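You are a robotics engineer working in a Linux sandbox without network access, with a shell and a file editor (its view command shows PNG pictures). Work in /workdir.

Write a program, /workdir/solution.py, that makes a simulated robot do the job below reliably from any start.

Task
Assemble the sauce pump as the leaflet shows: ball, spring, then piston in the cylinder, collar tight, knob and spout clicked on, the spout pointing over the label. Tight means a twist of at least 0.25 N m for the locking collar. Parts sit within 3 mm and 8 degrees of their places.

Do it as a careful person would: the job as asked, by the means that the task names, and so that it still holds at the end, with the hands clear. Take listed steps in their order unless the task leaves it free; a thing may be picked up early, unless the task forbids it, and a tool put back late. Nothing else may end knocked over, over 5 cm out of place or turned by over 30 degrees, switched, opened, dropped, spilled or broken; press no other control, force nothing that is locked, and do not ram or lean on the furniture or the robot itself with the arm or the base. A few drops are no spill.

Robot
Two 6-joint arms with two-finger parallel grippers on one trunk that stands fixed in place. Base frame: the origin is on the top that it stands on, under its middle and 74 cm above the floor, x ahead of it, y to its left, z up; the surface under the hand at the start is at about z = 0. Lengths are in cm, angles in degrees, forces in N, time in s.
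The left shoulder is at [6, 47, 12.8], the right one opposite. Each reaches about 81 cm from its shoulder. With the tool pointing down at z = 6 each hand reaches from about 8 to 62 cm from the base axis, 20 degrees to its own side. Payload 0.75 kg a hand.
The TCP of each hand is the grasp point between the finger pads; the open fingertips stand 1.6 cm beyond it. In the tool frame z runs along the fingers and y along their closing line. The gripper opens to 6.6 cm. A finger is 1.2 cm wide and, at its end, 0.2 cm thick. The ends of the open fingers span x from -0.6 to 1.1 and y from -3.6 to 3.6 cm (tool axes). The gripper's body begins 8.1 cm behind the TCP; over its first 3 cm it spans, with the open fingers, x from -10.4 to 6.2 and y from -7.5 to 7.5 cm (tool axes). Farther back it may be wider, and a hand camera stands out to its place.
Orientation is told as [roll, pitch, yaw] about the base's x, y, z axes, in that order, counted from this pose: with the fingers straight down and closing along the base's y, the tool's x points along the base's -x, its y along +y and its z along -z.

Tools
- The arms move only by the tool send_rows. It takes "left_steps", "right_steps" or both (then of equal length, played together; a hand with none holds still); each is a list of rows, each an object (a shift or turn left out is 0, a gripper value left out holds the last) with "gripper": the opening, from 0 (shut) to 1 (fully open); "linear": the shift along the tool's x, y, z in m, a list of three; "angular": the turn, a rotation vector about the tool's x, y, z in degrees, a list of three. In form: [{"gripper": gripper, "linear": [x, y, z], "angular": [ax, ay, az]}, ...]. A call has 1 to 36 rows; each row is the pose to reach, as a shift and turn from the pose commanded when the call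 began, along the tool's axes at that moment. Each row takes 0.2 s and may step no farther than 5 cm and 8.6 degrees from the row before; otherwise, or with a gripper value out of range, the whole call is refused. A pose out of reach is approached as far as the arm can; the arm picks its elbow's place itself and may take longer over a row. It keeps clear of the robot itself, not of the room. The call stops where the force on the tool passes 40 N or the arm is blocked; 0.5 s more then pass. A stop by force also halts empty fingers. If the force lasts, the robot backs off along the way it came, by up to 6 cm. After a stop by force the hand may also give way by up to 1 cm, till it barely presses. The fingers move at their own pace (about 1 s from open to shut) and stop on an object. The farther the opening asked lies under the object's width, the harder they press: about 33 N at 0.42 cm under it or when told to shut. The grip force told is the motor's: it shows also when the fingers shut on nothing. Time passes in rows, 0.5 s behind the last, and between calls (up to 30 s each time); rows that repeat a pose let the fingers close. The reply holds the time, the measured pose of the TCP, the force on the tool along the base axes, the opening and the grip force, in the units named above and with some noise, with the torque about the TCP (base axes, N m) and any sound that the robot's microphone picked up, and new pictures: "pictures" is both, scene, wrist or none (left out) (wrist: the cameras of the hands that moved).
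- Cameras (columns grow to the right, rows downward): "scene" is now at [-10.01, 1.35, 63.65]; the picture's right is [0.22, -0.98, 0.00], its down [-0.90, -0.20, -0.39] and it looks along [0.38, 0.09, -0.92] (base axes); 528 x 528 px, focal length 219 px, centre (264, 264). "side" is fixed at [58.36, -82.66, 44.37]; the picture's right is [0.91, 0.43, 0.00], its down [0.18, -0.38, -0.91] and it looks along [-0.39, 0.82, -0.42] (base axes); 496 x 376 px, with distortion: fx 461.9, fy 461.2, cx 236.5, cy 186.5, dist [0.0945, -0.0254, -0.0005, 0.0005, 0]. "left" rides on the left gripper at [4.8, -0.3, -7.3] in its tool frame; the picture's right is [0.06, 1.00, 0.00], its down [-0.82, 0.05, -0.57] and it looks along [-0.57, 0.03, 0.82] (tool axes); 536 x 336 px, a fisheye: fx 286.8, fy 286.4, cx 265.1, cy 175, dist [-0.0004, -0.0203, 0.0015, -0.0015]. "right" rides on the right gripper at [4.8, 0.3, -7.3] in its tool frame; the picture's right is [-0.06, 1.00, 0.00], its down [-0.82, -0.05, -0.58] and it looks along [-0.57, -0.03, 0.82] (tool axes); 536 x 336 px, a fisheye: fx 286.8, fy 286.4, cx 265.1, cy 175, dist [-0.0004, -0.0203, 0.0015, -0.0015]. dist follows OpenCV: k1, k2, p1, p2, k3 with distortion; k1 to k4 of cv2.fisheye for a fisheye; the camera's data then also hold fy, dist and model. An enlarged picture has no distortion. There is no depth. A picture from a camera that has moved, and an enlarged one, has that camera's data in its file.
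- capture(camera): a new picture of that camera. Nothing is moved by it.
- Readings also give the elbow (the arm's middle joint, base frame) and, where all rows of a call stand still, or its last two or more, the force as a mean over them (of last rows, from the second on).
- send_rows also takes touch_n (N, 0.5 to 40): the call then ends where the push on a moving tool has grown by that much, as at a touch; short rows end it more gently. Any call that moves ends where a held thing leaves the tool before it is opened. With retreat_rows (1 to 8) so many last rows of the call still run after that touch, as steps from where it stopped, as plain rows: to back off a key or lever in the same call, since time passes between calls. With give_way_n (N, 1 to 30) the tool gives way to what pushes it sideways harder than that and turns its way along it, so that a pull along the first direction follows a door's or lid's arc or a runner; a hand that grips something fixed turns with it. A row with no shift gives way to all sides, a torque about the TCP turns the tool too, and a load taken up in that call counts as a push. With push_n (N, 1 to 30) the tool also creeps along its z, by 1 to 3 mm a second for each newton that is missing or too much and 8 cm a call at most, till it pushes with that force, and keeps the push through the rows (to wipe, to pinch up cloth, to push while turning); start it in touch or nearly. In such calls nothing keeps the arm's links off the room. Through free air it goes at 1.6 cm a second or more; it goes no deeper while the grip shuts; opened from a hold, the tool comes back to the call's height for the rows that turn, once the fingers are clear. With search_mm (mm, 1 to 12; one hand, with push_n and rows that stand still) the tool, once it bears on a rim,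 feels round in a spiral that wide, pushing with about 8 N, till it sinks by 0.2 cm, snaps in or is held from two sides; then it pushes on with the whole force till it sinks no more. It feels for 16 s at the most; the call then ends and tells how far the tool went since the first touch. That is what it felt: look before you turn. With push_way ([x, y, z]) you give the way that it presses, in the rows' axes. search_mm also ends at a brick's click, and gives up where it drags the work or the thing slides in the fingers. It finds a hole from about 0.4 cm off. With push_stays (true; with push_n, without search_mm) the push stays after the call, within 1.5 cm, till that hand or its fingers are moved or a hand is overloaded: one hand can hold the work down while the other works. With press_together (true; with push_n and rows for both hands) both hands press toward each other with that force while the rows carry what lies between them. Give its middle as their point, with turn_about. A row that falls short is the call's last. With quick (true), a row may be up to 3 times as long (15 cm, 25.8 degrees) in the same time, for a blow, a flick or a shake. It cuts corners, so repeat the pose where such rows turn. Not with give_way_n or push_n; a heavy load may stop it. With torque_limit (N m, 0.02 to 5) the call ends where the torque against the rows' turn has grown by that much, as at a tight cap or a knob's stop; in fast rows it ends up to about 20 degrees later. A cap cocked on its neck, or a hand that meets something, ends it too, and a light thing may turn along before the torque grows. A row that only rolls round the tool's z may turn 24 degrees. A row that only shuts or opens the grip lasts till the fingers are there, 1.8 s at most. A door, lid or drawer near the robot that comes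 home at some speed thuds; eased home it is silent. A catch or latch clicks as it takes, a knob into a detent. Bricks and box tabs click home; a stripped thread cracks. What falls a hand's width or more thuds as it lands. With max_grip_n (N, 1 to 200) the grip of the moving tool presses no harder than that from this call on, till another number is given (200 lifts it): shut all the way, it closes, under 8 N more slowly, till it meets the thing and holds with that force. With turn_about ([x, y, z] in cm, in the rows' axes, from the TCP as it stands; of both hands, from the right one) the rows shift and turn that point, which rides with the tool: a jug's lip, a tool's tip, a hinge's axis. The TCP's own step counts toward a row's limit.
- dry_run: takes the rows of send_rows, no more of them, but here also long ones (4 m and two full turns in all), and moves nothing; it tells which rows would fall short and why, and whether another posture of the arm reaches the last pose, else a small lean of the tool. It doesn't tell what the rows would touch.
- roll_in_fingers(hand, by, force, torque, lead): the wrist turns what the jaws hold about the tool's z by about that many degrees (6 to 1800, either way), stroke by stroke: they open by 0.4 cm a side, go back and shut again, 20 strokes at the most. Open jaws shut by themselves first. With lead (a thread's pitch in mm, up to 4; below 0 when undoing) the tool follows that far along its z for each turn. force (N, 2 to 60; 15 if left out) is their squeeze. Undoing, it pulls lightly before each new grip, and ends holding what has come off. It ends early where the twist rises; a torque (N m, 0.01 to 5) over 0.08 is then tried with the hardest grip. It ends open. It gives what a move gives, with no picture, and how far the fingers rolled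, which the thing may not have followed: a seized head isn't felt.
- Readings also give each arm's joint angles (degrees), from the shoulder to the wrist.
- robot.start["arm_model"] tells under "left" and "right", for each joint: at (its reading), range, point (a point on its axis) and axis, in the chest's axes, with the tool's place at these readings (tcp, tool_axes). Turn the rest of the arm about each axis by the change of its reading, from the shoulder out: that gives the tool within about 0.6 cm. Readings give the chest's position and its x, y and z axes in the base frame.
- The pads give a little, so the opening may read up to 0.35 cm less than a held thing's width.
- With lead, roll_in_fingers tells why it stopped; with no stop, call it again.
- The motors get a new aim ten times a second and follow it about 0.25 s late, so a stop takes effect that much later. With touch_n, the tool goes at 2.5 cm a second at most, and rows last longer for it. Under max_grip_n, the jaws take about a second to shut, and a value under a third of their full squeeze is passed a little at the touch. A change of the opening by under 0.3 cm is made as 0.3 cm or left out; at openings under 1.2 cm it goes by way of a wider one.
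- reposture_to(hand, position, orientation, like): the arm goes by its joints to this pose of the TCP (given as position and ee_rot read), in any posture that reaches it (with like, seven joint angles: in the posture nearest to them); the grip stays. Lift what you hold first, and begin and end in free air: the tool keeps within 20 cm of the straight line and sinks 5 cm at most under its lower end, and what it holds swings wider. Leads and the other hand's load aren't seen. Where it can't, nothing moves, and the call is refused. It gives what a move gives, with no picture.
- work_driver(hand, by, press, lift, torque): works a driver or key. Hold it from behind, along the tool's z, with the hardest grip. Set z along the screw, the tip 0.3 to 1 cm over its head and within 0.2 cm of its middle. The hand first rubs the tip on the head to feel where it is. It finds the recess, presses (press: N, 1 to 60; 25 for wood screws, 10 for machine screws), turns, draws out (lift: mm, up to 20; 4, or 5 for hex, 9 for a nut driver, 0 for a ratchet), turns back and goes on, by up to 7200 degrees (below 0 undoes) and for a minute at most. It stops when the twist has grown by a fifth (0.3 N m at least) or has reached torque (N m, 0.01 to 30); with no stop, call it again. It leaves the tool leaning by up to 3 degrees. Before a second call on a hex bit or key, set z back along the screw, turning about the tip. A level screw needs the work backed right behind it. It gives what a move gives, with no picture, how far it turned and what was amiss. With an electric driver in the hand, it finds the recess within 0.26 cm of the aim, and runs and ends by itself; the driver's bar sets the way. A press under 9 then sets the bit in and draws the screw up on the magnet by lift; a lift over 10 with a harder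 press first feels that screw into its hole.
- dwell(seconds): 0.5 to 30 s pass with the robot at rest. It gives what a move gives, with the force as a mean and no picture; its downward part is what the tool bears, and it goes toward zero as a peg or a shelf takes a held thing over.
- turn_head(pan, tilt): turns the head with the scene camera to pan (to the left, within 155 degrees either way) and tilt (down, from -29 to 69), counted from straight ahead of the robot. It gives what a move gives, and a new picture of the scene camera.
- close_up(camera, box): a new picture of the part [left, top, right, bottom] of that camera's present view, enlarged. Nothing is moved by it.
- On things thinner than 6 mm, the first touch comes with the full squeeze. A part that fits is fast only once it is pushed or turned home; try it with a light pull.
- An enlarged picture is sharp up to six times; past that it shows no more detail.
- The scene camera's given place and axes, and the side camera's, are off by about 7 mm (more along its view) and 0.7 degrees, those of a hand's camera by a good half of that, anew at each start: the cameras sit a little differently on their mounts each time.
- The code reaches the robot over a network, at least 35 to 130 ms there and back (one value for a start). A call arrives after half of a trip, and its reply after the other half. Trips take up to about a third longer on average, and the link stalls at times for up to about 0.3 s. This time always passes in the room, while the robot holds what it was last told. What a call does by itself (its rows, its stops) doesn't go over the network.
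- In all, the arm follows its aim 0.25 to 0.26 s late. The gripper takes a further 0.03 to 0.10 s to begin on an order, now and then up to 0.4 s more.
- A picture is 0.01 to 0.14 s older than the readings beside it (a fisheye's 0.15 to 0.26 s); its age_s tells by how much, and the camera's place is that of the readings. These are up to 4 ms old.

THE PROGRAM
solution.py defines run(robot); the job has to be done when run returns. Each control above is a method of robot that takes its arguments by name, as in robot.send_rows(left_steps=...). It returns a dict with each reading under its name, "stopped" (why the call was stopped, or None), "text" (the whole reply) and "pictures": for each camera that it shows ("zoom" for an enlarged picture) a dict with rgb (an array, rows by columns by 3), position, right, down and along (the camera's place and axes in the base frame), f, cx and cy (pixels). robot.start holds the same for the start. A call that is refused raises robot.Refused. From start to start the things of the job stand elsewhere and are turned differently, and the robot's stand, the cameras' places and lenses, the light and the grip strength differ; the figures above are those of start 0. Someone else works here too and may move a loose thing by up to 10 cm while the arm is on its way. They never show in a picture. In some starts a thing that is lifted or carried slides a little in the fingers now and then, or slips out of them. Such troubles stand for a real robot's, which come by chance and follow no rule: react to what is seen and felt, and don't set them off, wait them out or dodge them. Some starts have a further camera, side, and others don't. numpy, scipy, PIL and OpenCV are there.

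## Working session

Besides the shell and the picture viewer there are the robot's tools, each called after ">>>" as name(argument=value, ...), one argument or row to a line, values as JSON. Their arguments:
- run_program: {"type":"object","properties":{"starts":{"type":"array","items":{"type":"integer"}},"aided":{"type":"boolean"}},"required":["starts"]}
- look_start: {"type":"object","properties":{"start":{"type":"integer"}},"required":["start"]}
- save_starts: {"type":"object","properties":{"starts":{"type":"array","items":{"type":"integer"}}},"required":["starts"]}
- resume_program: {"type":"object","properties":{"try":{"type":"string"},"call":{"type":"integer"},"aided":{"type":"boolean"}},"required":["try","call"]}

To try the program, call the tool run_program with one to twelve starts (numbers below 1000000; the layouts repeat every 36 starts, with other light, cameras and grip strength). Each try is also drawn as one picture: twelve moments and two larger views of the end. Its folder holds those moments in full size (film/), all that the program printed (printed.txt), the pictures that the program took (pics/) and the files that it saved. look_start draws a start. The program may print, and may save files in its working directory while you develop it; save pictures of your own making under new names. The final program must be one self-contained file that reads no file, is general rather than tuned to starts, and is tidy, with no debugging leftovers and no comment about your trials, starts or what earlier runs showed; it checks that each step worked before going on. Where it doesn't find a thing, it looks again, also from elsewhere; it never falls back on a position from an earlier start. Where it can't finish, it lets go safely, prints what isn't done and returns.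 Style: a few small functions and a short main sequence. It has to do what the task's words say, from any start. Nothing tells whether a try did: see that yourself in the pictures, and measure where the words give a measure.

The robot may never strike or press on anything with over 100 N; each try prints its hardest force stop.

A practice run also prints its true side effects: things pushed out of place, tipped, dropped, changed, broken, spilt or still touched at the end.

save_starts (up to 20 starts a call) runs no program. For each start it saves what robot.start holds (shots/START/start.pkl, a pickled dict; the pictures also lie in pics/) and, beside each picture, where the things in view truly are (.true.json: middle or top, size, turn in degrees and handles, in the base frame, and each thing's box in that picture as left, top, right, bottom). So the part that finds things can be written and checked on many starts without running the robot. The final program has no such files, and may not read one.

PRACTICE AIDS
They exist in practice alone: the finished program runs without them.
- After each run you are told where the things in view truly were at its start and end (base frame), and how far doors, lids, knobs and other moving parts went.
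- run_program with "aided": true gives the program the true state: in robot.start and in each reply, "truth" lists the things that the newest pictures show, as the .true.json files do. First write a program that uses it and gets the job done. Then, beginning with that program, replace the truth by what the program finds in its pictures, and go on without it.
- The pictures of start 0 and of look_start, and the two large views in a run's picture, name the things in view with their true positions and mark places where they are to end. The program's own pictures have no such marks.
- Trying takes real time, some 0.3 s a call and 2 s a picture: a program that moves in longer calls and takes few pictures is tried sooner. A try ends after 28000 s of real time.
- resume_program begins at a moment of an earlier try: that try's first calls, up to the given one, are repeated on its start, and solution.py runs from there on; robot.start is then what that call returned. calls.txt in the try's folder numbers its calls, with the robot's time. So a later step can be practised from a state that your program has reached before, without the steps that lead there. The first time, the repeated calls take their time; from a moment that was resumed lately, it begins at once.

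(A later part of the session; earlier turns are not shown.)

```bash
cd /workdir && cat src/20_fit.py src/30_arm.py
```

```text
# ---------------------------------------------------------------- fitting models to pictures


class Body:
    """Solids at a pose.  `spread` is the covariance of a nudge of it; None holds it fixed to its parent."""

    def __init__(self, name, solids, T, spread=None, parent=None, step=0.25):
        self.name, self.solids, self.local, self.parent = name, solids, T, parent
        self.spread, self.step = spread, step
        self.match, self.seen = 0.0, 0

    @property
    def T(self):
        return self.local if self.parent is None else self.parent.T @ self.local

    @T.setter
    def T(self, T):
        self.local = T if self.parent is None else inv(self.parent.T) @ T

    @property
    def p(self):
        return self.T[:3, 3]

    def chain(self):
        return ([] if self.spread is None else [self]) + ([] if self.parent is None else self.parent.chain())

    @property
    def middle(self):
        own = np.vstack([solid.box for solid in self.solids])
        return apply(self.T, (own.min(0) + own.max(0)) / 2)

    def corners(self):
        return apply(self.T, [c for solid in self.solids for c in itertools.product(*solid.box.T)])

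    def hull(self):
        """Some points all over the body, in its own frame."""
        return np.vstack([solid.skin() for solid in self.solids])

    def gap(self, P):
        local = apply(inv(self.T), P)
        return np.min([solid.gap(local) for solid in self.solids], 0)

    def outline(self, eye, others=(), step=None):
        """Points and directions (base frame) of the edges that can be seen from `eye`."""
        T = self.T
        found = [e for solid in self.solids for e in solid.edges(apply(inv(T), eye), step or self.step)]
        P, along = apply(T, np.vstack([e[0] for e in found])), np.vstack([e[1] for e in found]) @ T[:3, :3].T
        keep = in_sight(P, eye, dict.fromkeys([self, *others]))
        return P[keep], along[keep]


def in_sight(P, eye, bodies):
    """The indices of the points that none of the bodies hides from `eye`."""
    keep = np.arange(len(P))
    for body in bodies:
        back = inv(body.T)
        for solid in body.solids:
            keep = keep[~hides(solid, apply(back, P[keep]), apply(back, eye))]
    return keep


def spread(shift, tilt, R=None):
    """Covariance of a nudge from its standard deviations along and about the axes R."""
    axes = np.kron(np.eye(2), np.eye(3) if R is None else R)
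    return axes @ np.diag(np.r_[np.broadcast_to(shift, 3), np.broadcast_to(tilt, 3)] ** 2 + 1e-8) @ axes.T


class View:
    """A picture.  Its camera rides on the body `mount`, at the pose `local`."""

    def __init__(self, picture, mount, local):
        self.picture, self.mount, self.local = picture, mount, local
        self.rgb = picture["rgb"]
        smooth = cv2.GaussianBlur(self.rgb.astype(np.float32), (0, 0), 0.8)
        self.smooth = 2.5 * smooth - 1.5 * smooth.mean(2, keepdims=True)
        self.size = np.array(self.rgb.shape[1::-1])

    @property
    def T(self):
        return self.mount.T @ self.local

    @property
    def eye(self):
        return self.T[:3, 3]

    def project(self, P):
        pic, Q = self.picture, apply(inv(self.T), P)
        xy = Q[..., :2] / np.maximum(Q[..., 2:], 1e-3)
        if pic.get("model") == "fisheye":
            r = np.linalg.norm(xy, axis=-1, keepdims=True) + 1e-9
            t = np.arctan(r)
            xy = xy * t * (1 + sum(k * t ** (2 * i + 2) for i, k in enumerate(pic["dist"]))) / r
        return xy * [pic["f"], pic.get("fy", pic["f"])] + [pic["cx"] - 0.5, pic["cy"] - 0.5]

    def within(self, uv, margin=3):
        return np.all((uv > margin) & (uv < self.size - 1 - margin), -1)

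    def colours(self, uv):
        flat = uv.reshape(len(uv), -1, 2).astype(np.float32)
        return cv2.remap(self.smooth, flat, None, cv2.INTER_LINEAR, borderMode=cv2.BORDER_REPLICATE).reshape(*uv.shape[:-1], 3)

    def trace(self, body, others=(), step=None):
        """The body's visible edge points, their pixels and their normals in the picture."""
        P, along = body.outline(self.eye, others, step)
        uv = self.project(P)
        way = unit(self.project(P + 0.01 * along) - uv)
        keep = self.within(uv)
        return P[keep], uv[keep], (way[:, ::-1] * [1, -1])[keep]

    def edges_near(self, uv, normal, reach, count=4):
        """Offsets along the normals (pixels) and strengths (0 to 1) of the strongest edges near each point."""
        steps = np.arange(-max(reach, 12) - 2, max(reach, 12) + 3.0)
        side = normal[:, ::-1] * [1, -1]
        grid = uv[:, None, None] + steps[:, None, None] * normal[:, None, None] + np.arange(-3, 4, 1.5)[:, None] * side[:, None, None]
        colour = self.colours(grid).mean(2)
        slope = np.linalg.norm(colour[:, 2:] - colour[:, :-2], axis=2) / (colour[:, 1:-1].mean(2) + 60) * 100
        before, mid, after = slope[:, :-2], slope[:, 1:-1], slope[:, 2:]
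        floor = max(4 * np.percentile(slope, 30), 3.5)
        strength = np.where((mid >= before) & (mid > after) & (np.abs(steps[2:-2]) <= reach), mid ** 2 / (mid ** 2 + floor ** 2), 0)
        green = colour @ [-0.5, 1, -0.5]
        strength *= 0.75 + 0.25 * np.minimum(np.abs(green[:, 4:] - green[:, :-4]) / (0.4 * np.ptp(green, axis=1, keepdims=True) + 4), 1)
        place = steps[2:-2] + np.clip(0.5 * (before - after) / np.minimum(before - 2 * mid + after, -1e-6), -1, 1)
        best = np.argsort(-strength, 1)[:, :count]
        return np.take_along_axis(place, best, 1), np.take_along_axis(strength, best, 1)


def free_nodes(views, bodies):
    return list(dict.fromkeys(node for b in [v.mount for v in views] + list(bodies) for node in b.chain()[::-1]))


def nudge_all(free, d):
    for k, node in reversed(list(enumerate(free))):
        node.T = nudged(node.T, d[6 * k:6 * k + 6])


def motion(view, body, others, free, step=None):
    """The body's edge pixels and normals, the pixels per cm, and how these pixels move with a nudge of the
    free bodies and with a slight distortion of the model."""
    P, uv, normal = view.trace(body, others, step)
    slope = np.column_stack([np.sum((view.project(P + 0.01 * e) - uv) * normal, 1) for e in np.eye(3)]) / 0.01
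    J = np.zeros((len(P), 6 * len(free)))
    for sign, chain in ((1, body.chain()), (-1, view.mount.chain())):
        for node in chain:
            k = 6 * free.index(node)
            J[:, k:k + 6] += sign * np.c_[slope, np.radians(np.cross(P - node.p, slope))]
    corners = body.corners()
    out = 2 * (P - corners.mean(0)) / np.ptp(corners, axis=0)
    return uv, normal, np.linalg.norm(slope, axis=1, keepdims=True), J, (slope[:, :, None] * out[:, None]).reshape(-1, 9)


def linearise(views, bodies, others, free, reach):
    """For all edge points: how they move with the free bodies and with distortions, and where edges lie near them (cm)."""
    found = []
    for view, (owner, body) in itertools.product(views, enumerate(bodies)):
        uv, normal, scale, J, warp = motion(view, body, [*bodies, *others], free)
        if len(uv) > 3:
            place, strength = view.edges_near(uv, normal, int(np.clip(reach * np.median(scale), 3, 40)), 5)
            warp = np.kron(np.eye(len(bodies))[owner], warp)
            found.append((J / scale, warp / scale, place / scale, strength, np.hypot(0.45 / scale[:, 0], 0.015), np.full(len(uv), owner)))
    return [np.concatenate(column) for column in zip(*found)]


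def fit(views, bodies, others=(), reach=0.6):
    """Moves the bodies, and the mounts of the cameras, till the models' edges lie on those in the pictures.

    Sets each body's `match` (the share of its visible edges that was found) and `seen` (their number), and
    returns the covariance of the free bodies' nudges.
    """
    free = free_nodes(views, bodies)
    prior = block_diag(*[np.linalg.inv(node.spread) for node in free])
    moved, rng = np.zeros(len(prior)), np.random.default_rng(0)
    cover = np.linalg.inv(prior)
    for body in bodies:
        body.match, body.seen = 0.0, 0
    for width, starts, haze in ((reach, 48, 0.3), (0.3, 96, 0.13), (0.25, 96, 0.13), (0.12, 1, 0.15)):
        terms = linearise(views, bodies, others, free, width)
        if not terms:
            break
        J, warp, place, strength, noise, owner = terms
        if starts == 1:
            J, moved = np.hstack([J, warp]), np.r_[moved, np.zeros(warp.shape[1])]
            prior = block_diag(prior, np.eye(warp.shape[1]) / 0.025 ** 2)
        wide = np.linalg.inv(prior + J.T @ J / len(J) * len(prior) / (0.5 * width) ** 2)
        d = rng.standard_normal((starts, len(prior))) @ np.linalg.cholesky(wide).T
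        d[0] = 0
        for blur in width * haze * np.array([1, 0.7, 0.45, 0.25, 0.1, 0, 0]):
            sigma = np.hypot(noise, blur)
            miss = place - (d @ J.T)[:, :, None]
            like = strength * np.exp(-0.5 * (miss / (1.5 * sigma[:, None])) ** 2)
            weight = like / (like.sum(2, keepdims=True) + 0.15) / (8 * sigma[:, None] ** 2)
            H = (J.T * weight.sum(2)[:, None]) @ J + prior
            d += np.linalg.solve(H, ((weight * miss).sum(2) @ J - (d + moved) @ prior)[..., None])[..., 0]
        best = np.argmax(like.max(2).sum(1) / 4 - 0.5 * np.sum((d + moved) @ prior * (d + moved), 1))
        nudge_all(free, d[best])
        moved, cover = moved + d[best], np.linalg.inv(H[best])
        for k, body in enumerate(bodies):
            body.seen = int(np.sum(owner == k))
            body.match = float(like[best].max(1)[owner == k].sum() / max(body.seen, 1))
    return cover


def edge_maps(view, shrink):
    """How strong an edge lies at each pixel of the shrunk picture, for eight directions of its normal."""
    small = cv2.resize(view.smooth, None, fx=1 / shrink, fy=1 / shrink, interpolation=cv2.INTER_AREA)
    level = (small.mean(2, keepdims=True) + 60) / 25
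    gx, gy = cv2.Sobel(small, -1, 1, 0) / level, cv2.Sobel(small, -1, 0, 1) / level
    xx, xy, yy = (cv2.GaussianBlur(np.sum(a * b, 2), (0, 0), 0.7) for a, b in ((gx, gx), (gx, gy), (gy, gy)))
    floor = max(16 * np.percentile(xx + yy, 30), 25)
    maps = []
    for a in np.arange(8) * np.pi / 4:
        across = np.maximum((xx - yy) * np.cos(a) + 2 * xy * np.sin(a) - 0.4 * (xx + yy), 0)
        maps.append((across / (across + floor)).astype(np.float32))
    return maps


def shift_scores(maps, shrink, uv, normal, radius):
    """Mean edge strength under the points, for every shift of them by up to `radius` shrunk pixels."""
    bins = np.rint(np.arctan2(normal[:, 1], normal[:, 0]) * 8 / np.pi).astype(int) % 8
    cells = np.rint((uv + 0.5) / shrink - 0.5).astype(int)
    total, (rows, columns) = np.zeros((2 * radius + 1,) * 2, np.float32), maps[0].shape
    for b, (u, v) in zip(bins.tolist(), cells.tolist()):
        left, top, right, bottom = max(u - radius, 0), max(v - radius, 0), min(u + radius + 1, columns), min(v + radius + 1, rows)
        if left < right and top < bottom:
            total[top - v + radius:bottom - v + radius, left - u + radius:right - u + radius] += maps[b][top:bottom, left:right]
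    return total / max(len(uv), 1)


def slide(view, bodies, others=()):
    """Brings the bodies roughly onto their edges, by the likeliest nudge that shifts and rolls them in the picture."""
    free = free_nodes([view], bodies)
    uv, normal, scale, J, _ = (np.vstack(c) for c in zip(*[motion(view, b, [*bodies, *others], free) for b in bodies]))
    if len(uv) < 12:
        return
    arms, cover = uv - uv.mean(0), block_diag(*[node.spread for node in free])
    plain = np.c_[normal, np.radians(arms[:, 0] * normal[:, 1] - arms[:, 1] * normal[:, 0])]
    A = np.linalg.solve(plain.T @ plain + 0.1 * np.eye(3), plain.T @ J)
    doubt = A @ cover @ A.T + 0.01 * np.eye(3)
    shrink = max(1, int(round(0.1 * np.median(scale) + 0.02 * arms.std(0).max())))
    maps, cells = edge_maps(view, shrink), int(3 * np.sqrt(doubt.diagonal()[:2].max()) / shrink) + 1
    v, u = (np.indices((2 * cells + 1,) * 2) - cells) * shrink
    count, best = int(min(np.sqrt(doubt[2, 2]), 8)), (-1, None)
    for roll in 2.5 * np.arange(-count, count + 1):
        R, moves = turn(z=roll)[:2, :2], np.stack([u, v, roll + 0 * u], -1).reshape(-1, 3)
        scores = shift_scores(maps, shrink, arms @ R.T + uv.mean(0), normal @ R.T, cells).ravel()
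        scores -= 0.006 * np.sum(moves @ np.linalg.inv(doubt) * moves, 1)
        best = max(best, (scores.max(), moves[scores.argmax()]), key=lambda pair: pair[0])
    nudge_all(free, cover @ A.T @ np.linalg.solve(doubt, best[1]))

# ---------------------------------------------------------------- the arms


class Trouble(Exception):
    """A step did not go as planned."""


def camera_pose(picture):
    u, _, vt = np.linalg.svd(np.column_stack([picture["right"], picture["down"], picture["along"]]))
    return frame(picture["position"], u @ vt)


def balls(xs, ys, zs, radius):
    return np.array([(*p, radius) for p in itertools.product(xs, ys, zs)])


BULK = np.vstack([balls((-1.5, 1.5), np.linspace(-6, 6, 7), [-9.6], 1.7), balls([4.8], [0], (-7.6, -9.5), 1.6),
                  balls((-8.2, -5.2), (-1.2, 1.2), (-10.4, -13.5), 2.4), balls([0], [0], (-12, -16, -20), 4)])


def hand_balls(opening):
    """Balls (x, y, z, radius) that fill out the hand, in the tool's frame."""
    one = np.vstack([balls(np.linspace(a + r, b - r, n), [opening / 2 + r], [z], r) for z, a, b, r, n in (
        (1.5, -0.3, 0.7, 0.1, 3), (0.8, -0.6, 1.1, 0.25, 3), (0, -0.9, 1.4, 0.45, 3), (-1.2, -1.4, 2, 0.75, 3),
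        (-2.8, -2, 2.6, 1.15, 3), (-4.6, -2.6, 2.6, 1.3, 3), (-6.6, -2.8, 2.8, 1.6, 2))])
    return np.vstack([one, one * [1, -1, 1, 1], BULK])


class Arm:
    """One arm.  Joints: waist, upper arm from the vertical, elbow, and the wrist's roll, pitch and roll.

    The true hand lies off the read one.  `error` holds what the pictures have taught about that: the joints'
    offsets, their sag under gravity, and a shift of the shoulder.
    """
    SLACK = np.array([0.15, 1.3, 0.5, 0.2, 0.0, 0.15])
    DRIFT = np.array([0.08, 0.1, 0.12, 0.25, 0.25, 0.2] + 7 * [0])

    def __init__(self, robot, name):
        self.robot, self.name, self.side = robot, name, 1 if name == "left" else -1
        model = robot.start["arm_model"][name]
        corners = np.array([model["point"][i] for i in (1, 3, 5)] + [model["tcp"]])
        self.shoulder, self.links = corners[0] + robot.start["chest position"], np.linalg.norm(np.diff(corners, axis=0), axis=1)
        self.limits = np.array([sorted((-75 * self.side, 70 * self.side)), (-70, 79), (14, 158), (-125, 125), (18, 123), (-171, 171)])
        self.error, self.cover = np.zeros(13), np.diag(np.array([1, 1, 1, 2.5, 2.5, 2.5, 0.7, 0.7, 0.7, 0.7, 0.9, 0.9, 0.7]) ** 2)
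        self.hand, self.load, self.way, self.q = Body("hand", [], np.eye(4), step=0.15), None, np.zeros(6), None
        self.note(robot.start)
        self.lens = robot.start["pictures"][name]
        self.mount, self.lens_shift = inv(self.read) @ camera_pose(self.lens), np.zeros(3)

    # Kinematics, for one pose or for many.

    def chain(self, q):
        """The poses of the elbow, the wrist and the tool."""
        q = np.moveaxis(q, -1, 0)
        elbow = frame(self.shoulder) @ about(2, q[0]) @ about(1, q[1]) @ frame(self.links[0] * UP)
        wrist = elbow @ about(1, q[2]) @ frame(self.links[1] * UP)
        return elbow, wrist, wrist @ about(2, q[3]) @ about(1, q[4]) @ about(2, q[5]) @ frame(self.links[2] * UP)

    def joints(self, T):
        a, b, c = self.links
        x, y, z = np.moveaxis(T[..., :3, 3] - c * T[..., :3, 2] - self.shoulder, -1, 0)
        d = np.sqrt(x * x + y * y + z * z)
        waist, lift, bend = np.degrees([np.arctan2(y, x), np.arccos(z / d) - np.arccos(np.clip((d * d + a * a - b * b) / (2 * a * d), -1, 1)),
                                        np.arccos(np.clip((d * d - a * a - b * b) / (2 * a * b), -1, 1))])
        R = about(1, -lift - bend) @ about(2, -waist) @ T
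        wrist = np.degrees([np.arctan2(R[..., 1, 2], R[..., 0, 2]), np.arccos(np.clip(R[..., 2, 2], -1, 1)), np.arctan2(R[..., 2, 1], -R[..., 2, 0])])
        return np.stack([waist, lift, bend, *wrist], -1)

    def offsets(self, q, error):
        lift, fore, roll, pitch = np.radians([q[..., 1], q[..., 1] + q[..., 2], q[..., 3], q[..., 4]])
        weight = [0 * lift, np.sin(lift) + 0.6 * np.sin(fore), np.sin(fore), -np.sin(fore) * np.sin(roll) * np.sin(pitch),
                  np.sin(fore) * np.cos(roll) * np.cos(pitch) + np.cos(fore) * np.sin(pitch), 0 * lift]
        return error[:6] + np.stack(weight, -1) * np.r_[0, error[6:10], 0]

    def true(self, q, error=None):
        """Where the hand truly is at these readings."""
        error = self.error if error is None else error
        return frame(error[10:]) @ self.chain(q + self.offsets(q, error))[2]

    def aim(self, T):
        """The readings at which the hand truly is at T."""
        q = self.joints(frame(-self.error[10:]) @ T)
        return q - self.offsets(q - self.offsets(q, self.error), self.error)

    def strain(self, T):
        """How near T takes the joints to their limits; infinite where it is out of reach."""
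        q = self.aim(T)
        room = np.minimum(q - self.limits[:, 0], self.limits[:, 1] - q)
        return np.where(room.min(-1) > 0, np.sum(3 * np.exp(-np.abs(room) / [2, 5, 10, 25, 6, 25]), -1), np.inf)

    def room(self, T, things, opening=None, loaded=False):
        """The least gap between the arm, with the hand at each of the poses T, and the table or the things."""
        filling = hand_balls(self.width if opening is None else opening)
        if loaded and self.load:
            P = apply(self.load.local, self.load.hull())
            filling = np.vstack([filling, np.c_[P, np.zeros(len(P))]])
        elbow, wrist = (link[:, None, :3, 3] for link in self.chain(self.joints(T))[:2])
        P = np.concatenate([filling[:, :3] @ T[:, :3, :3].transpose(0, 2, 1) + T[:, None, :3, 3],
                            elbow + np.linspace(0, 0.85, 6)[:, None] * (wrist - elbow)], 1)
        radius, gap = np.r_[filling[:, 3], np.full(6, 4)], P[..., 2].ravel()
        for thing in things:
            if thing is not self.load:
                gap = np.minimum(gap, thing.gap(P.reshape(-1, 3)))
        return (gap.reshape(P.shape[:2]) - radius).min(1)

    # Learning from pictures.

    def slopes(self):
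        T = self.true(self.q)
        return np.column_stack([offset(T, self.true(self.q, self.error + 0.01 * e)) / 0.01 for e in np.eye(13)])

    def doubt(self):
        J = self.slopes()
        return J @ self.cover @ J.T + spread(0.003, 0.003)

    def learn(self, cover):
        """Takes over the hand's fitted pose, which is known to within `cover`."""
        before = self.doubt()
        gain = self.cover @ self.slopes().T @ np.linalg.inv(before)
        self.cover = self.cover - gain @ (before - cover) @ gain.T
        for _ in range(3):
            self.error = self.error + gain @ offset(self.true(self.q), self.hand.T)
        self.hand.T = self.true(self.q)

    def wide(self):
        """The camera's whole field, to foresee what a picture would show."""
        return View(self.lens, self.hand, frame(self.lens_shift) @ self.mount)

    def view(self, P):
        """A new picture of the hand's camera that takes in the points P, enlarged as far as they allow."""
        wide = self.wide()
        uv = np.clip(wide.project(P), 0, wide.size)
        half = max(np.ptp(uv, axis=0).max() / 2 + 5, 45)
        if 2 * half > 0.9 * wide.size.min():
            picture = self.robot.capture(camera=self.name)["pictures"][self.name]
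        else:
            middle = np.clip((uv.min(0) + uv.max(0)) / 2, half, wide.size - half)
            picture = self.robot.close_up(camera=self.name, box=[int(v) for v in (*middle - half, *middle + half)])["pictures"]["zoom"]
        camera, R = camera_pose(picture), self.read[:3, :3]
        self.place(frame(camera[:3, 3] - R @ self.mount[:3, 3], R))
        return View(picture, self.hand, frame(self.lens_shift) @ inv(self.read) @ camera)

    # Moving.

    def place(self, read):
        q = self.joints(read)
        if self.q is not None:
            self.cover = self.cover + np.diag(self.DRIFT ** 2) * min(np.abs(q - self.q).max() / 30, 1)
        self.read, self.q = read, q
        self.hand.T = self.true(q)

    def note(self, reply):
        R = Rotation.from_euler("xyz", reply[self.name + "_ee_rot"], degrees=True).as_matrix() @ TOOL_DOWN
        self.reply, self.width = reply, reply[self.name + "_width"]
        self.hand.solids = fingers(self.width)
        self.place(frame(reply[self.name + "_position"], R))
        return reply

    def send(self, path, **options):
        """Sends the joints along `path`, adding the slack of each joint that turns back."""
        extra, rows = np.zeros(6), []
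        for before, q in zip([self.q, *path], path):
            way = np.where(np.abs(q - before) > 0.06, np.sign(q - before), self.way)
            extra, self.way = extra + (way - self.way) * self.SLACK / 2, way
            step = inv(self.read) @ self.chain(q + extra)[2]
            rows.append({"linear": (step[:3, 3] / 100).tolist(), "angular": turn_of(step[:3, :3]).tolist()})
        return self.note(self.robot.send_rows(**{self.name + "_steps": rows}, **options))

    def follow(self, path):
        while len(path):
            stopped = self.send(path[:14])["stopped"]
            if stopped:
                raise Trouble(f"the {self.name} arm was stopped: {stopped}")
            path = path[14:]

    def line(self, T, step=1.5):
        """The joints' path for a straight move of the hand."""
        d = offset(self.hand.T, T)
        count = int(max(np.linalg.norm(d[:3]) / step, np.linalg.norm(d[3:]) / 4)) + 1
        poses = np.array([nudged(self.hand.T, d * (k + 1) / count) for k in range(count)])
        path = self.aim(poses)
        if np.any(path < self.limits[:, 0] - 3) or np.any(path > self.limits[:, 1] + 3):
            raise Trouble(f"the {self.name} arm does not reach that far")
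        return path

    def move(self, T, within=0.4, tries=3, tip=(0, 0, 0)):
        """Moves straight to T, and corrects till the point `tip` of the hand is that near its place."""
        for _ in range(tries):
            miss = apply(T, tip) - apply(self.hand.T, tip)
            if np.linalg.norm(miss * [1, 1, 0.5]) < within and np.linalg.norm(offset(self.hand.T, T)[3:]) < 1.5:
                return
            self.follow(self.line(T))

    def swing(self, *corners):
        """The joints' path through the corners, in steps that one row may take."""
        path = []
        for a, b in zip(corners, corners[1:]):
            count = int(np.abs(b - a) @ [1.9, 1.9, 1.5, 0.9, 0.9, 0.7] / 6.5) + 1
            path += [a + (b - a) * (k + 1) / count for k in range(count) if np.any(a != b)]

    def travel(self, T, things):
        """Goes to T by the joints, lifting the arm on the way as far as the things call for."""
        goal, lift = self.aim(T), np.array([0, -9.0, 0, 0, 0, 0])
        for up, down in sorted(itertools.product(range(6), repeat=2), key=lambda pair: sum(pair) + 0.5 * max(pair)):
            path = self.swing(self.q, self.q + up * lift, goal + down * lift, goal)
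            poses = self.true(np.vstack([self.q, path]))
            room, places = self.room(poses, things, loaded=True), poses[:, :3, 3]
            need = np.minimum(*[room[end] + 0.3 * np.linalg.norm(places - places[end], axis=1) for end in (0, -1)])
            if np.all(room > np.minimum(need, 3) - 0.3) and path[:, 1].min() > self.limits[1, 0]:
                self.follow(path)
                return self.move(T, 0.8)
        raise Trouble(f"the {self.name} arm finds no free way")

    def grip(self, opening, force=200):
        row = {"gripper": float(np.clip(opening / 6.6, 0, 1))}
        self.note(self.robot.send_rows(**{self.name + "_steps": [row]}, max_grip_n=force))
        return self.width
```

```bash
cd /workdir && cat src/35_find.py src/40_look.py src/60_steps.py
```

```text
# ---------------------------------------------------------------- finding things anywhere on the table

TABLE = np.array([[-5.0, -62.0], [68.0, 62.0]])
ON_TABLE = spread([0.25, 0.25, 0.04], [0.2, 0.2, 1.5])
ROUND = ("knob", "collar", "cylinder", "spring", "piston", "ball")

# thing: its colour, and the tilts at which it may rest (the largest things come first)
LOOKS = {
    "leaflet": ("white", (0,)), "rack": ("blue", (0,)), "jar": ("dark", (0,)), "lid": ("pale", (0,)), "stand": ("pale", (0,)),
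    "knob": ("red", (0, 180, 53)), "collar": ("dark", (0, 180)), "cylinder": ("pale", (0, 88)), "spout": ("pale", (-97, 97)),
    "spring": ("pale", (0, 90)), "piston": ("pale", (0, 95)), "ball": ("pale", (0,)),
}


def table_grid(step):
    return np.array([(x, y, 0) for x in np.arange(*TABLE[:, 0], step) for y in np.arange(*TABLE[:, 1], step)])


def sample(image, uv):
    cells = np.rint(uv).astype(int)
    return image[np.clip(cells[..., 1], 0, image.shape[0] - 1), np.clip(cells[..., 0], 0, image.shape[1] - 1)]


class Finder:
    """Seeks things in one view, by their colour against the green mat and by their edges."""

    def __init__(self, view, known):
        self.view, self.known, self.maps = view, [], {}
        log = np.log(cv2.GaussianBlur(view.rgb.astype(np.float32), (0, 0), 1.2) + 8)
        uv = view.project(table_grid(2))
        mat = sample(log, uv[view.within(uv)])
        log -= np.median(mat[np.argsort(mat @ [0.5, -1, 0.5])[:len(mat) // 2]], 0)
        light, warm = log.mean(2), log[..., 0] - log[..., 2]
        red, blue = np.clip((warm - 0.45) / 0.2, 0, 1), np.clip((-warm - 0.3) / 0.2, 0, 1)
        grey = np.clip((log @ np.float32([0.5, -1, 0.5]) - 0.04) / 0.05, 0, 1) * (1 - red) * (1 - blue)
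        pale, dark = grey * np.clip(light / 0.2 + 2, 0, 1), grey * np.clip(-light / 0.15, 0, 1)
        green = cv2.erode((grey + red + blue < 0.1).astype(np.uint8), np.ones((11, 11), np.uint8))
        outlines = [c for c in cv2.findContours(green, cv2.RETR_EXTERNAL, cv2.CHAIN_APPROX_SIMPLE)[0] if cv2.contourArea(c) > 0.01 * green.size]
        on_mat = cv2.fillConvexPoly(0 * green, cv2.convexHull(np.vstack(outlines)), 1) if outlines else green
        self.paints = {"white": pale, "red": red * on_mat, "blue": blue * on_mat, "dark": dark * on_mat, "pale": pale * on_mat}
        for body in known:
            self.explain(body)

    def explain(self, body):
        """Takes a known body's colour out of the search."""
        self.known.append(body)
        mask = np.zeros(self.view.size[::-1], np.uint8)
        for solid in body.solids:
            for P in np.array_split(solid.skin(), 12 if isinstance(solid, Tube) else 1):
                uv = self.view.project(apply(body.T, P))
                cv2.fillConvexPoly(mask, cv2.convexHull(np.clip(uv, -5000, 5000).astype(np.int32)), 1)
        mask = cv2.dilate(mask, np.ones((7, 7), np.uint8)) > 0
        for paint in ("pale", "dark", "red") if body.name not in ("rack", "jar") else (LOOKS[body.name][0],):
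            self.paints[paint][mask] *= 0.3

    def pixels(self, p):
        """Pixels per cm of a shift along x and y at the point p."""
        return (self.view.project(p + np.eye(3)[:2]) - self.view.project(p)).T

    def guesses(self, body, turns, cell, height):
        """The body's likeliest poses with one of the turns, best first."""
        view, paint = self.view, self.paints[LOOKS[body.name][0]]
        body.T = np.eye(4)
        middle, hull, inner = body.middle, body.hull(), np.vstack([solid.inside() for solid in body.solids])
        sites = table_grid(14 * cell)
        sites = sites[view.within(view.project(sites), -20)]
        shrink = max(1, round(cell * np.linalg.norm(self.pixels(sites.mean(0)), axis=0).max()))
        maps = self.maps.setdefault(shrink, None) or edge_maps(view, shrink)
        self.maps[shrink] = maps
        paint = cv2.resize(paint, maps[0].shape[::-1], interpolation=cv2.INTER_AREA)
        near = cv2.dilate(paint, np.ones((17, 17), np.uint8))
        poses = np.array([frame(-(R @ middle) * [1, 1, 0] + (height - (hull @ R[2]).min()) * UP, R) for R in turns])
        colour = np.array([sample(near, view.project(sites[:, None] + apply(T, inner)) / shrink).mean(1) for T in poses])
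        found = []
        for k in np.argsort(-colour.ravel())[:min(np.sum(colour > 0.6 * colour.max()), 400 + 2 * len(turns))]:
            body.T = frame(sites[k % len(sites)]) @ poses[k // len(sites)]
            _, uv, normal = view.trace(body, step=max(2 * cell, 0.3))
            if len(uv) > 6:
                scores = shift_scores(maps, shrink, uv, normal, 10)
                scores *= shift_scores([paint] * 8, shrink, view.project(apply(body.T, inner)), inner[:, :2], 10)
                shift = np.linalg.solve(self.pixels(body.middle), shrink * (np.array(np.unravel_index(scores.argmax(), scores.shape))[::-1] - 10))
                found.append((scores.max(), frame([*shift, 0]) @ body.T))
        best = []
        for _, T in sorted(found, key=lambda pair: -pair[0]):
            if len(best) < 8 + len(turns) // 100 and all(np.abs(apply(T, hull) - apply(other, hull)).max() > 3 * cell for other in best):
                best.append(T)
        return best

    def rate(self, body, T, doubt, reach=0.6):
        """Fits the body from the pose T on.  Returns how well it then suits the picture, and its pose."""
        body.T, body.spread = T, doubt
        others = [other for other in self.known if other.gap(body.middle[None])[0] < 25]
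        if min([other.gap(apply(T, body.hull())).min() for other in others], default=0) < -1.5:
            return 0, T
        fit([self.view], [body], others, reach)
        inner = apply(body.T, np.vstack([solid.inside() for solid in body.solids]))
        seen = inner[in_sight(inner, self.view.eye, others)]
        colour = sample(self.paints[LOOKS[body.name][0]], self.view.project(seen)).sum() / max(len(seen), 0.7 * len(inner))
        return body.match * colour, body.T

    def find(self, name, height=0):
        """The thing, as it best suits the picture, or None."""
        body = Body(name, MODELS[name], np.eye(4), step=0.25 if name in ("leaflet", "rack", "jar", "stand", "lid") else 0.15)
        cell = max(np.linalg.norm(np.ptp(body.corners(), axis=0)) / 40, 0.17)
        yaws = range(-150, -29, 6) if name == "leaflet" else range(0, 360, 6)
        searches = [([turn(z=yaw) @ turn(y=tilt) for yaw in ((0,) if name in ROUND and tilt % 180 == 0 else yaws)], cell,
                     spread([3 * cell, 3 * cell, 0.04], [0.3, 0.3, 3])) for tilt in LOOKS[name][1]]
        if name == "spout":
            searches.append((Rotation.random(3000, random_state=0).as_matrix(), 1.5 * cell, spread(0.5, 10)))
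        best = (0.0, None, None)
        for turns, cell, doubt in searches:
            if best[0] < SURE:
                rated = [(*self.rate(body, T, doubt, max(2 * cell, 0.6)), doubt) for T in self.guesses(body, turns, cell, height)]
                DEBUG.append((name, [(round(r[0], 2), np.round(apply(r[1], body.local[:3, :3].T @ (body.middle - body.p)))[:2].tolist()) for r in sorted(rated, key=lambda e: -e[0])]))
                best = max([best, *rated], key=lambda entry: entry[0])
        body.score, body.T, body.spread = best
        return body if body.score > LIKELY else None


SURE, LIKELY, DEBUG = 0.3, 0.05, []

# ---------------------------------------------------------------- looking with the hands

SIGHT = unit([-0.34, 0, 0.94])
FOUND = 0.35


class Bench:
    """The robot, and what it knows of the things before it."""

    def __init__(self, robot):
        self.robot, self.arms, self.things = robot, [Arm(robot, name) for name in ("left", "right")], {}
        self.fixtures = [Body("post", [Lathe([(0, 0), (5.5, 0), (5.5, 70), (0, 70)])], frame((-5, 0, 0)))]
        self.fixtures += [Body("foot", [Lathe([(0, 0), (8.5, 0), (8.5, 15), (0, 15)])], frame(arm.shoulder * [1, 1, 0])) for arm in self.arms]

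    def __getitem__(self, name):
        return self.things[name]

    def around(self, *but):
        return [thing for thing in (*self.things.values(), *self.fixtures) if thing not in but]

    def near(self, arm, bodies):
        """What may hide the bodies from the arm's camera."""
        P = np.vstack([body.corners() for body in bodies])
        return [arm.hand] + [thing for thing in self.things.values() if thing.gap(P).min() < 10]

    def park(self, arm):
        arm.travel(arm.true(np.array([25.0 * arm.side, -10, 95, 0, 95, 0])), self.around())

    def travel(self, arm, T):
        for other in self.arms:
            if other is not arm and other.side * other.q[0] < 15:
                self.park(other)
        arm.travel(T, self.around())


def look(bench, arm, *groups, margin=1.0):
    """Fits the hand and the groups of bodies to a new picture.  Nothing changes unless each group's first body is found."""
    bodies = [body for group in groups for body in group]
    others, wide = bench.near(arm, bodies), arm.wide()
    P = np.vstack([wide.trace(group[0], others)[0] for group in groups])
    if not len(P):
        return None
    view = arm.view(np.vstack([P + margin * way for way in (*np.eye(3), *-np.eye(3))]))
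    arm.hand.spread = arm.doubt()
    before = [(node, node.local) for node in free_nodes([view], bodies)]
    for group in groups:
        slide(view, group, others)
    cover = fit([view], bodies, others)
    if all(group[0].match > FOUND and group[0].seen > 12 for group in groups):
        arm.learn(cover[:6, :6])
        return view
    for node, local in before:
        node.local = local
    return None


def look_at_fingers(arm):
    """Finds how the camera sits on the hand."""
    lens = Body("lens", [], np.eye(4), spread(0.3, 0.02))
    hand = Body("hand", arm.hand.solids, np.eye(4), step=0.15)
    view = View(arm.lens, lens, arm.mount)
    slide(view, [hand])
    fit([view], [hand], reach=0.3)
    if hand.match > FOUND:
        arm.lens_shift = lens.p


def postures(azimuths, tilts, leans=(0,)):
    """Turns of a hand that points down: about the vertical, about its closing line, and sideways."""
    a, t, s = np.array(list(itertools.product(azimuths, tilts, leans)), float).T
    return about(2, a) @ frame(R=TOOL_DOWN) @ about(1, t) @ about(0, s)


def cheapest(cost, extra):
    """The index with the least `cost + extra(indices)` and that sum; `extra` is only asked where it matters."""
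    order, best = np.argsort(cost), (None, np.inf)
    for k in range(0, len(order), 40):
        some = order[k:k + 40]
        if not cost[some[0]] < best[1]:
            break
        total = cost[some] + extra(some)
        best = min(best, (some[total.argmin()], total.min()), key=lambda pair: pair[1])
    return best


def viewpoint(bench, arm, target, side=UP, distance=25):
    """A pose from which the hand's camera sees the point `target`, as nearly as may be from that side, and its cost."""
    T = frame(target) @ postures(range(0, 360, 15), range(-70, 41, 10), (-30, -15, 0, 15, 30)) @ frame(-arm.mount[:3, 3] - distance * SIGHT)
    cost = arm.strain(T) + 30 * (1 + T[:, :3, :3] @ SIGHT @ unit(side))
    k, cost = cheapest(cost, lambda some: np.where(arm.room(T[some], bench.around(), loaded=True) > 4, 0, np.inf))
    return None if k is None else T[k], cost


def lookout(bench, arm, T, hosts, ring):
    """A pose near T from which the camera, looking past the held part, best tells where the points `ring` of the hosts are."""
    shifts = np.array(list(itertools.product(*2 * [(-12, -8, -4.5, -2, 0, 2, 4.5, 8, 12)], (0, 3, 7))), float)
    poses = np.array([frame(shift) @ T for shift in shifts])
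    fine = np.isfinite(arm.strain(poses)) & (arm.room(poses, bench.around(), loaded=True) > 1.2)
    cost = np.where(fine, 0.006 * np.linalg.norm(shifts, axis=1), np.inf)
    here, others, wide = arm.hand.T, bench.near(arm, hosts) + [arm.load], arm.wide()
    arm.hand.spread = spread(0.4, 1.0)
    free = free_nodes([wide], hosts)

    def doubt(k):
        arm.hand.T = poses[k]
        information = np.linalg.inv(arm.hand.spread)
        for host in hosts:
            uv, _, scale, J, _ = motion(wide, host, others, free, 0.5)
            J = (J[:, :6] / scale)[wide.within(uv, 12)]
            information = information + J.T @ J / 0.25 ** 2
        moves = np.array([np.r_[way, np.radians(np.cross(p - arm.hand.p, way))] for p in ring for way in np.diag([1, 1, 0.4])])
        return np.sqrt(np.sum(moves @ np.linalg.inv(information) * moves) / len(ring))

    k = cheapest(cost, lambda some: np.array([doubt(k) if fine[k] else 0 for k in some]))[0]
    arm.hand.T = here
    return T if k is None else poses[k]


def get_bearings(bench, arm):
    """Teaches the arm where it truly is, by looks at the large things."""
    marks = [bench[name] for name in ("lid", "jar", "stand", "rack") if name in bench.things]
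    marks.sort(key=lambda mark: np.linalg.norm(mark.p - arm.shoulder))
    count = 0
    for mark in marks:
        T = viewpoint(bench, arm, mark.corners().mean(0))[0]
        if T is not None and count < 3:
            bench.travel(arm, T)
            count += bool(look(bench, arm, [mark], margin=3))
    if not count:
        raise Trouble(f"the {arm.name} hand's camera recognises nothing")

# ---------------------------------------------------------------- handling the parts

ANY_WAY, TILTS = range(0, 360, 15), range(-80, 81, 10)


def grips(point, width, opening, depth, azimuths=ANY_WAY, tilts=TILTS):
    """Ways to take a part: the pads meet it at `point`, `depth` behind the fingertips."""
    return [(G, width, opening) for G in frame(point) @ postures(azimuths, tilts) @ frame((-0.2, 0, depth - 1.6))]


GRIPS = {
    "jar": [g for point, azimuth in (((4.85, 0), 90), ((-4.85, 0), 90), ((0, 6.65), 0), ((0, -6.65), 0))
            for g in grips((*point, 7.9), 0.3, 2.6, 0.8, (azimuth, azimuth + 180), range(-40, 41, 10))],
    "lid": grips((*NECK, 2.2), 3.74, 5.8, 0.8, tilts=range(-50, 51, 10)),
    "cylinder": grips((0, 0, 10.25), 3.6, 5.6, 0.55),
    "ball": grips((0, 0, 0.8), 1.6, 3.2, 0.35),
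    "spring": grips((0, 0, 4.0), 1.94, 3.8, 0.6),
    "piston": grips((0, 0, 6.8), 0.98, 3.4, 0.9),
    "collar": grips((0, 0, 1.6), 5.0, 6.6, 0.9),
    "knob": grips((0, 0, 1.8), 4.0, 6.0, 0.8),
}
FORCES = {"spring": 10, "ball": 15}

# part: its host, its place in the host's frame, how high above that it starts to enter and is let go, its possible turns
SEATS = {
    "jar": ("stand", (0, 0, 1.4), 7.1, 0.3, (0, 180)),
    "lid": ("jar", (0, 0, 7.97), 0.63, 0, (0,)),
    "cylinder": ("lid", (*NECK, -6.53), 9.6, 0.2, ANY_WAY),
    "ball": ("cylinder", (0, 0, 0.4), 10.45, 10.25, ANY_WAY),
    "spring": ("cylinder", (0, 0, 2.4), 8.4, 5.3, ANY_WAY),
    "piston": ("cylinder", (0, 0, 7.2), 3.6, 0, ANY_WAY),
    "collar": ("cylinder", (0, 0, 8.57), 6.4, 0.8, ANY_WAY),
    "knob": ("piston", (0, 0, 6.8), 1.0, 0, ANY_WAY),
}


def crowding(room, least):
    return np.where(room > least, 4 * np.exp(least - np.maximum(room, least)), np.inf)


def back(distance):
    return frame((0, 0, -distance))


def seats(bench, name):
    """The poses that the part may have in its place."""
    host, place, *_, turns = SEATS[name]
    return frame(apply(bench[host].T, place)) @ about(2, yaw_of(bench["stand"].T) + np.array(turns, float))


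def plan(bench, part, goals, rise):
    """The arm and the grip with which the part is best taken to one of the goals."""
    G, widths, openings = (np.array(column) for column in zip(*GRIPS[part.name]))
    best = (np.inf, None, None)
    for arm in bench.arms:
        T, ends = part.T @ G, goals[None] @ G[:, None]
        taking = np.maximum.reduce([arm.strain(T), arm.strain(T @ back(6)), arm.strain(raised(T, 5))])
        taking += 4 * (1 + T[:, 2, 2]) + 2 * np.maximum(T[:, 2, 0], 0) + 40 * T[:, 2, 1] ** 2
        for opening in set(openings):
            some = np.isfinite(taking) & (openings == opening)
            if some.any():
                taking[some] += crowding(np.minimum(*[arm.room(T[some] @ back(d), bench.around(part), opening) for d in (0, 2.5)]), 0.15)
        cost = (taking[:, None] + np.maximum(arm.strain(ends), arm.strain(raised(ends, rise + 2.5))) + 4 * (1 + ends[..., 2, 2])).ravel()
        k, cost = cheapest(cost, lambda some: crowding(arm.room(ends.reshape(-1, 4, 4)[some], bench.around(part), widths.max()), -0.1))
        if cost < best[0]:
            best = (cost, arm, GRIPS[part.name][k // len(goals)])
    return best[1:]


def pick(bench, arm, part, grip):
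    G, width, opening = grip
    bench.travel(arm, part.T @ G @ back(6))
    arm.grip(opening)
    part.spread = ON_TABLE + spread([0.6, 0.6, 0], 0)
    if not look(bench, arm, [part], margin=2):
        raise Trouble(f"the {part.name} is not where it was")
    part.spread = ON_TABLE
    arm.move(part.T @ G @ back(2.8), 0.2)
    if not look(bench, arm, [part]):
        raise Trouble(f"the {part.name} is not where it was")
    for distance in (1.6, 0.8):
        arm.move(part.T @ G @ back(distance), 0.1, 1)
    sink(arm, part.T @ G)
    if abs(arm.grip(0, FORCES.get(part.name, 200)) - width + 0.15) > 0.35:
        raise Trouble(f"the fingers missed the {part.name}")
    T = part.T
    part.parent, arm.load = arm.hand, part
    part.T = T
    arm.move(raised(arm.hand.T, 4))


def held(arm):
    """The held part, as a group to look at."""
    arm.load.spread = spread([0.15, 0.08, 0.15], [1, 3, 1], arm.hand.T[:3, :3])
    return [arm.load]


def sink(arm, T, press=0.8):
    """Lowers the hand to T, or till it is commanded `press` below what stops it.  Returns how far it stays above T."""
    lost, left = 0.0, arm.hand.p[2] - T[2, 3]
    while left > 0.12 and lost < press:
        step = np.clip(left / 2, 0.25, 1.0)
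        arm.follow(arm.line(raised(T, left - step)))
        was, left = left, arm.hand.p[2] - T[2, 3]
        lost = max(lost + step - (was - left), 0)
    return left


def release(bench, arm, opening, host):
    part = arm.load
    arm.grip(opening)
    T, part.parent, arm.load = part.T, host, None
    part.T, part.spread = T, spread(0.05, 0.4)


def lineage(body):
    return [] if body is None else [body] + lineage(body.parent)


def insert(bench, arm, part, host=None):
    """Lowers the held part into its place.  Returns how far it stays above the height at which it is to be let go."""
    name, _, entry, low, _ = SEATS[part.name]
    hosts = lineage(bench[host or name])
    goals = raised(seats(bench, part.name), low) @ inv(part.local)
    cost = np.maximum(arm.strain(goals), arm.strain(raised(goals, entry - low + 2.5)))
    k = cheapest(cost, lambda some: crowding(arm.room(goals[some], bench.around(), arm.width), -0.8))[0]
    if k is None:
        raise Trouble(f"the {part.name} sits badly in the fingers")

    def goal(height):
        return raised(seats(bench, part.name)[k], height) @ inv(part.local)

    ring = part.hull()
    ring = apply(raised(seats(bench, part.name)[k], entry), ring[ring[:, 2] < ring[:, 2].min() + 1])
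    bench.travel(arm, lookout(bench, arm, goal(entry + 2.5), hosts[:2], ring))
    if not look(bench, arm, hosts, held(arm)):
        raise Trouble(f"the {part.name} or the {name} is not to be seen")
    arm.move(raised(goal(entry + 2.5), max(arm.hand.p[2] - goal(entry + 2.5)[2, 3], 0) / 2), 0.3)
    arm.move(goal(entry + 2.0), 0.2)
    sink(arm, goal(entry + 1.0))
    look(bench, arm, held(arm) + hosts)
    while arm.room(goal(low)[None], bench.around())[0] < 0 and low < entry - 0.3:
        low += 0.1
    arm.move(goal(entry + 0.6), 0.08, 3, part.local[:3, 3])
    return sink(arm, goal(low), 0.6)
```

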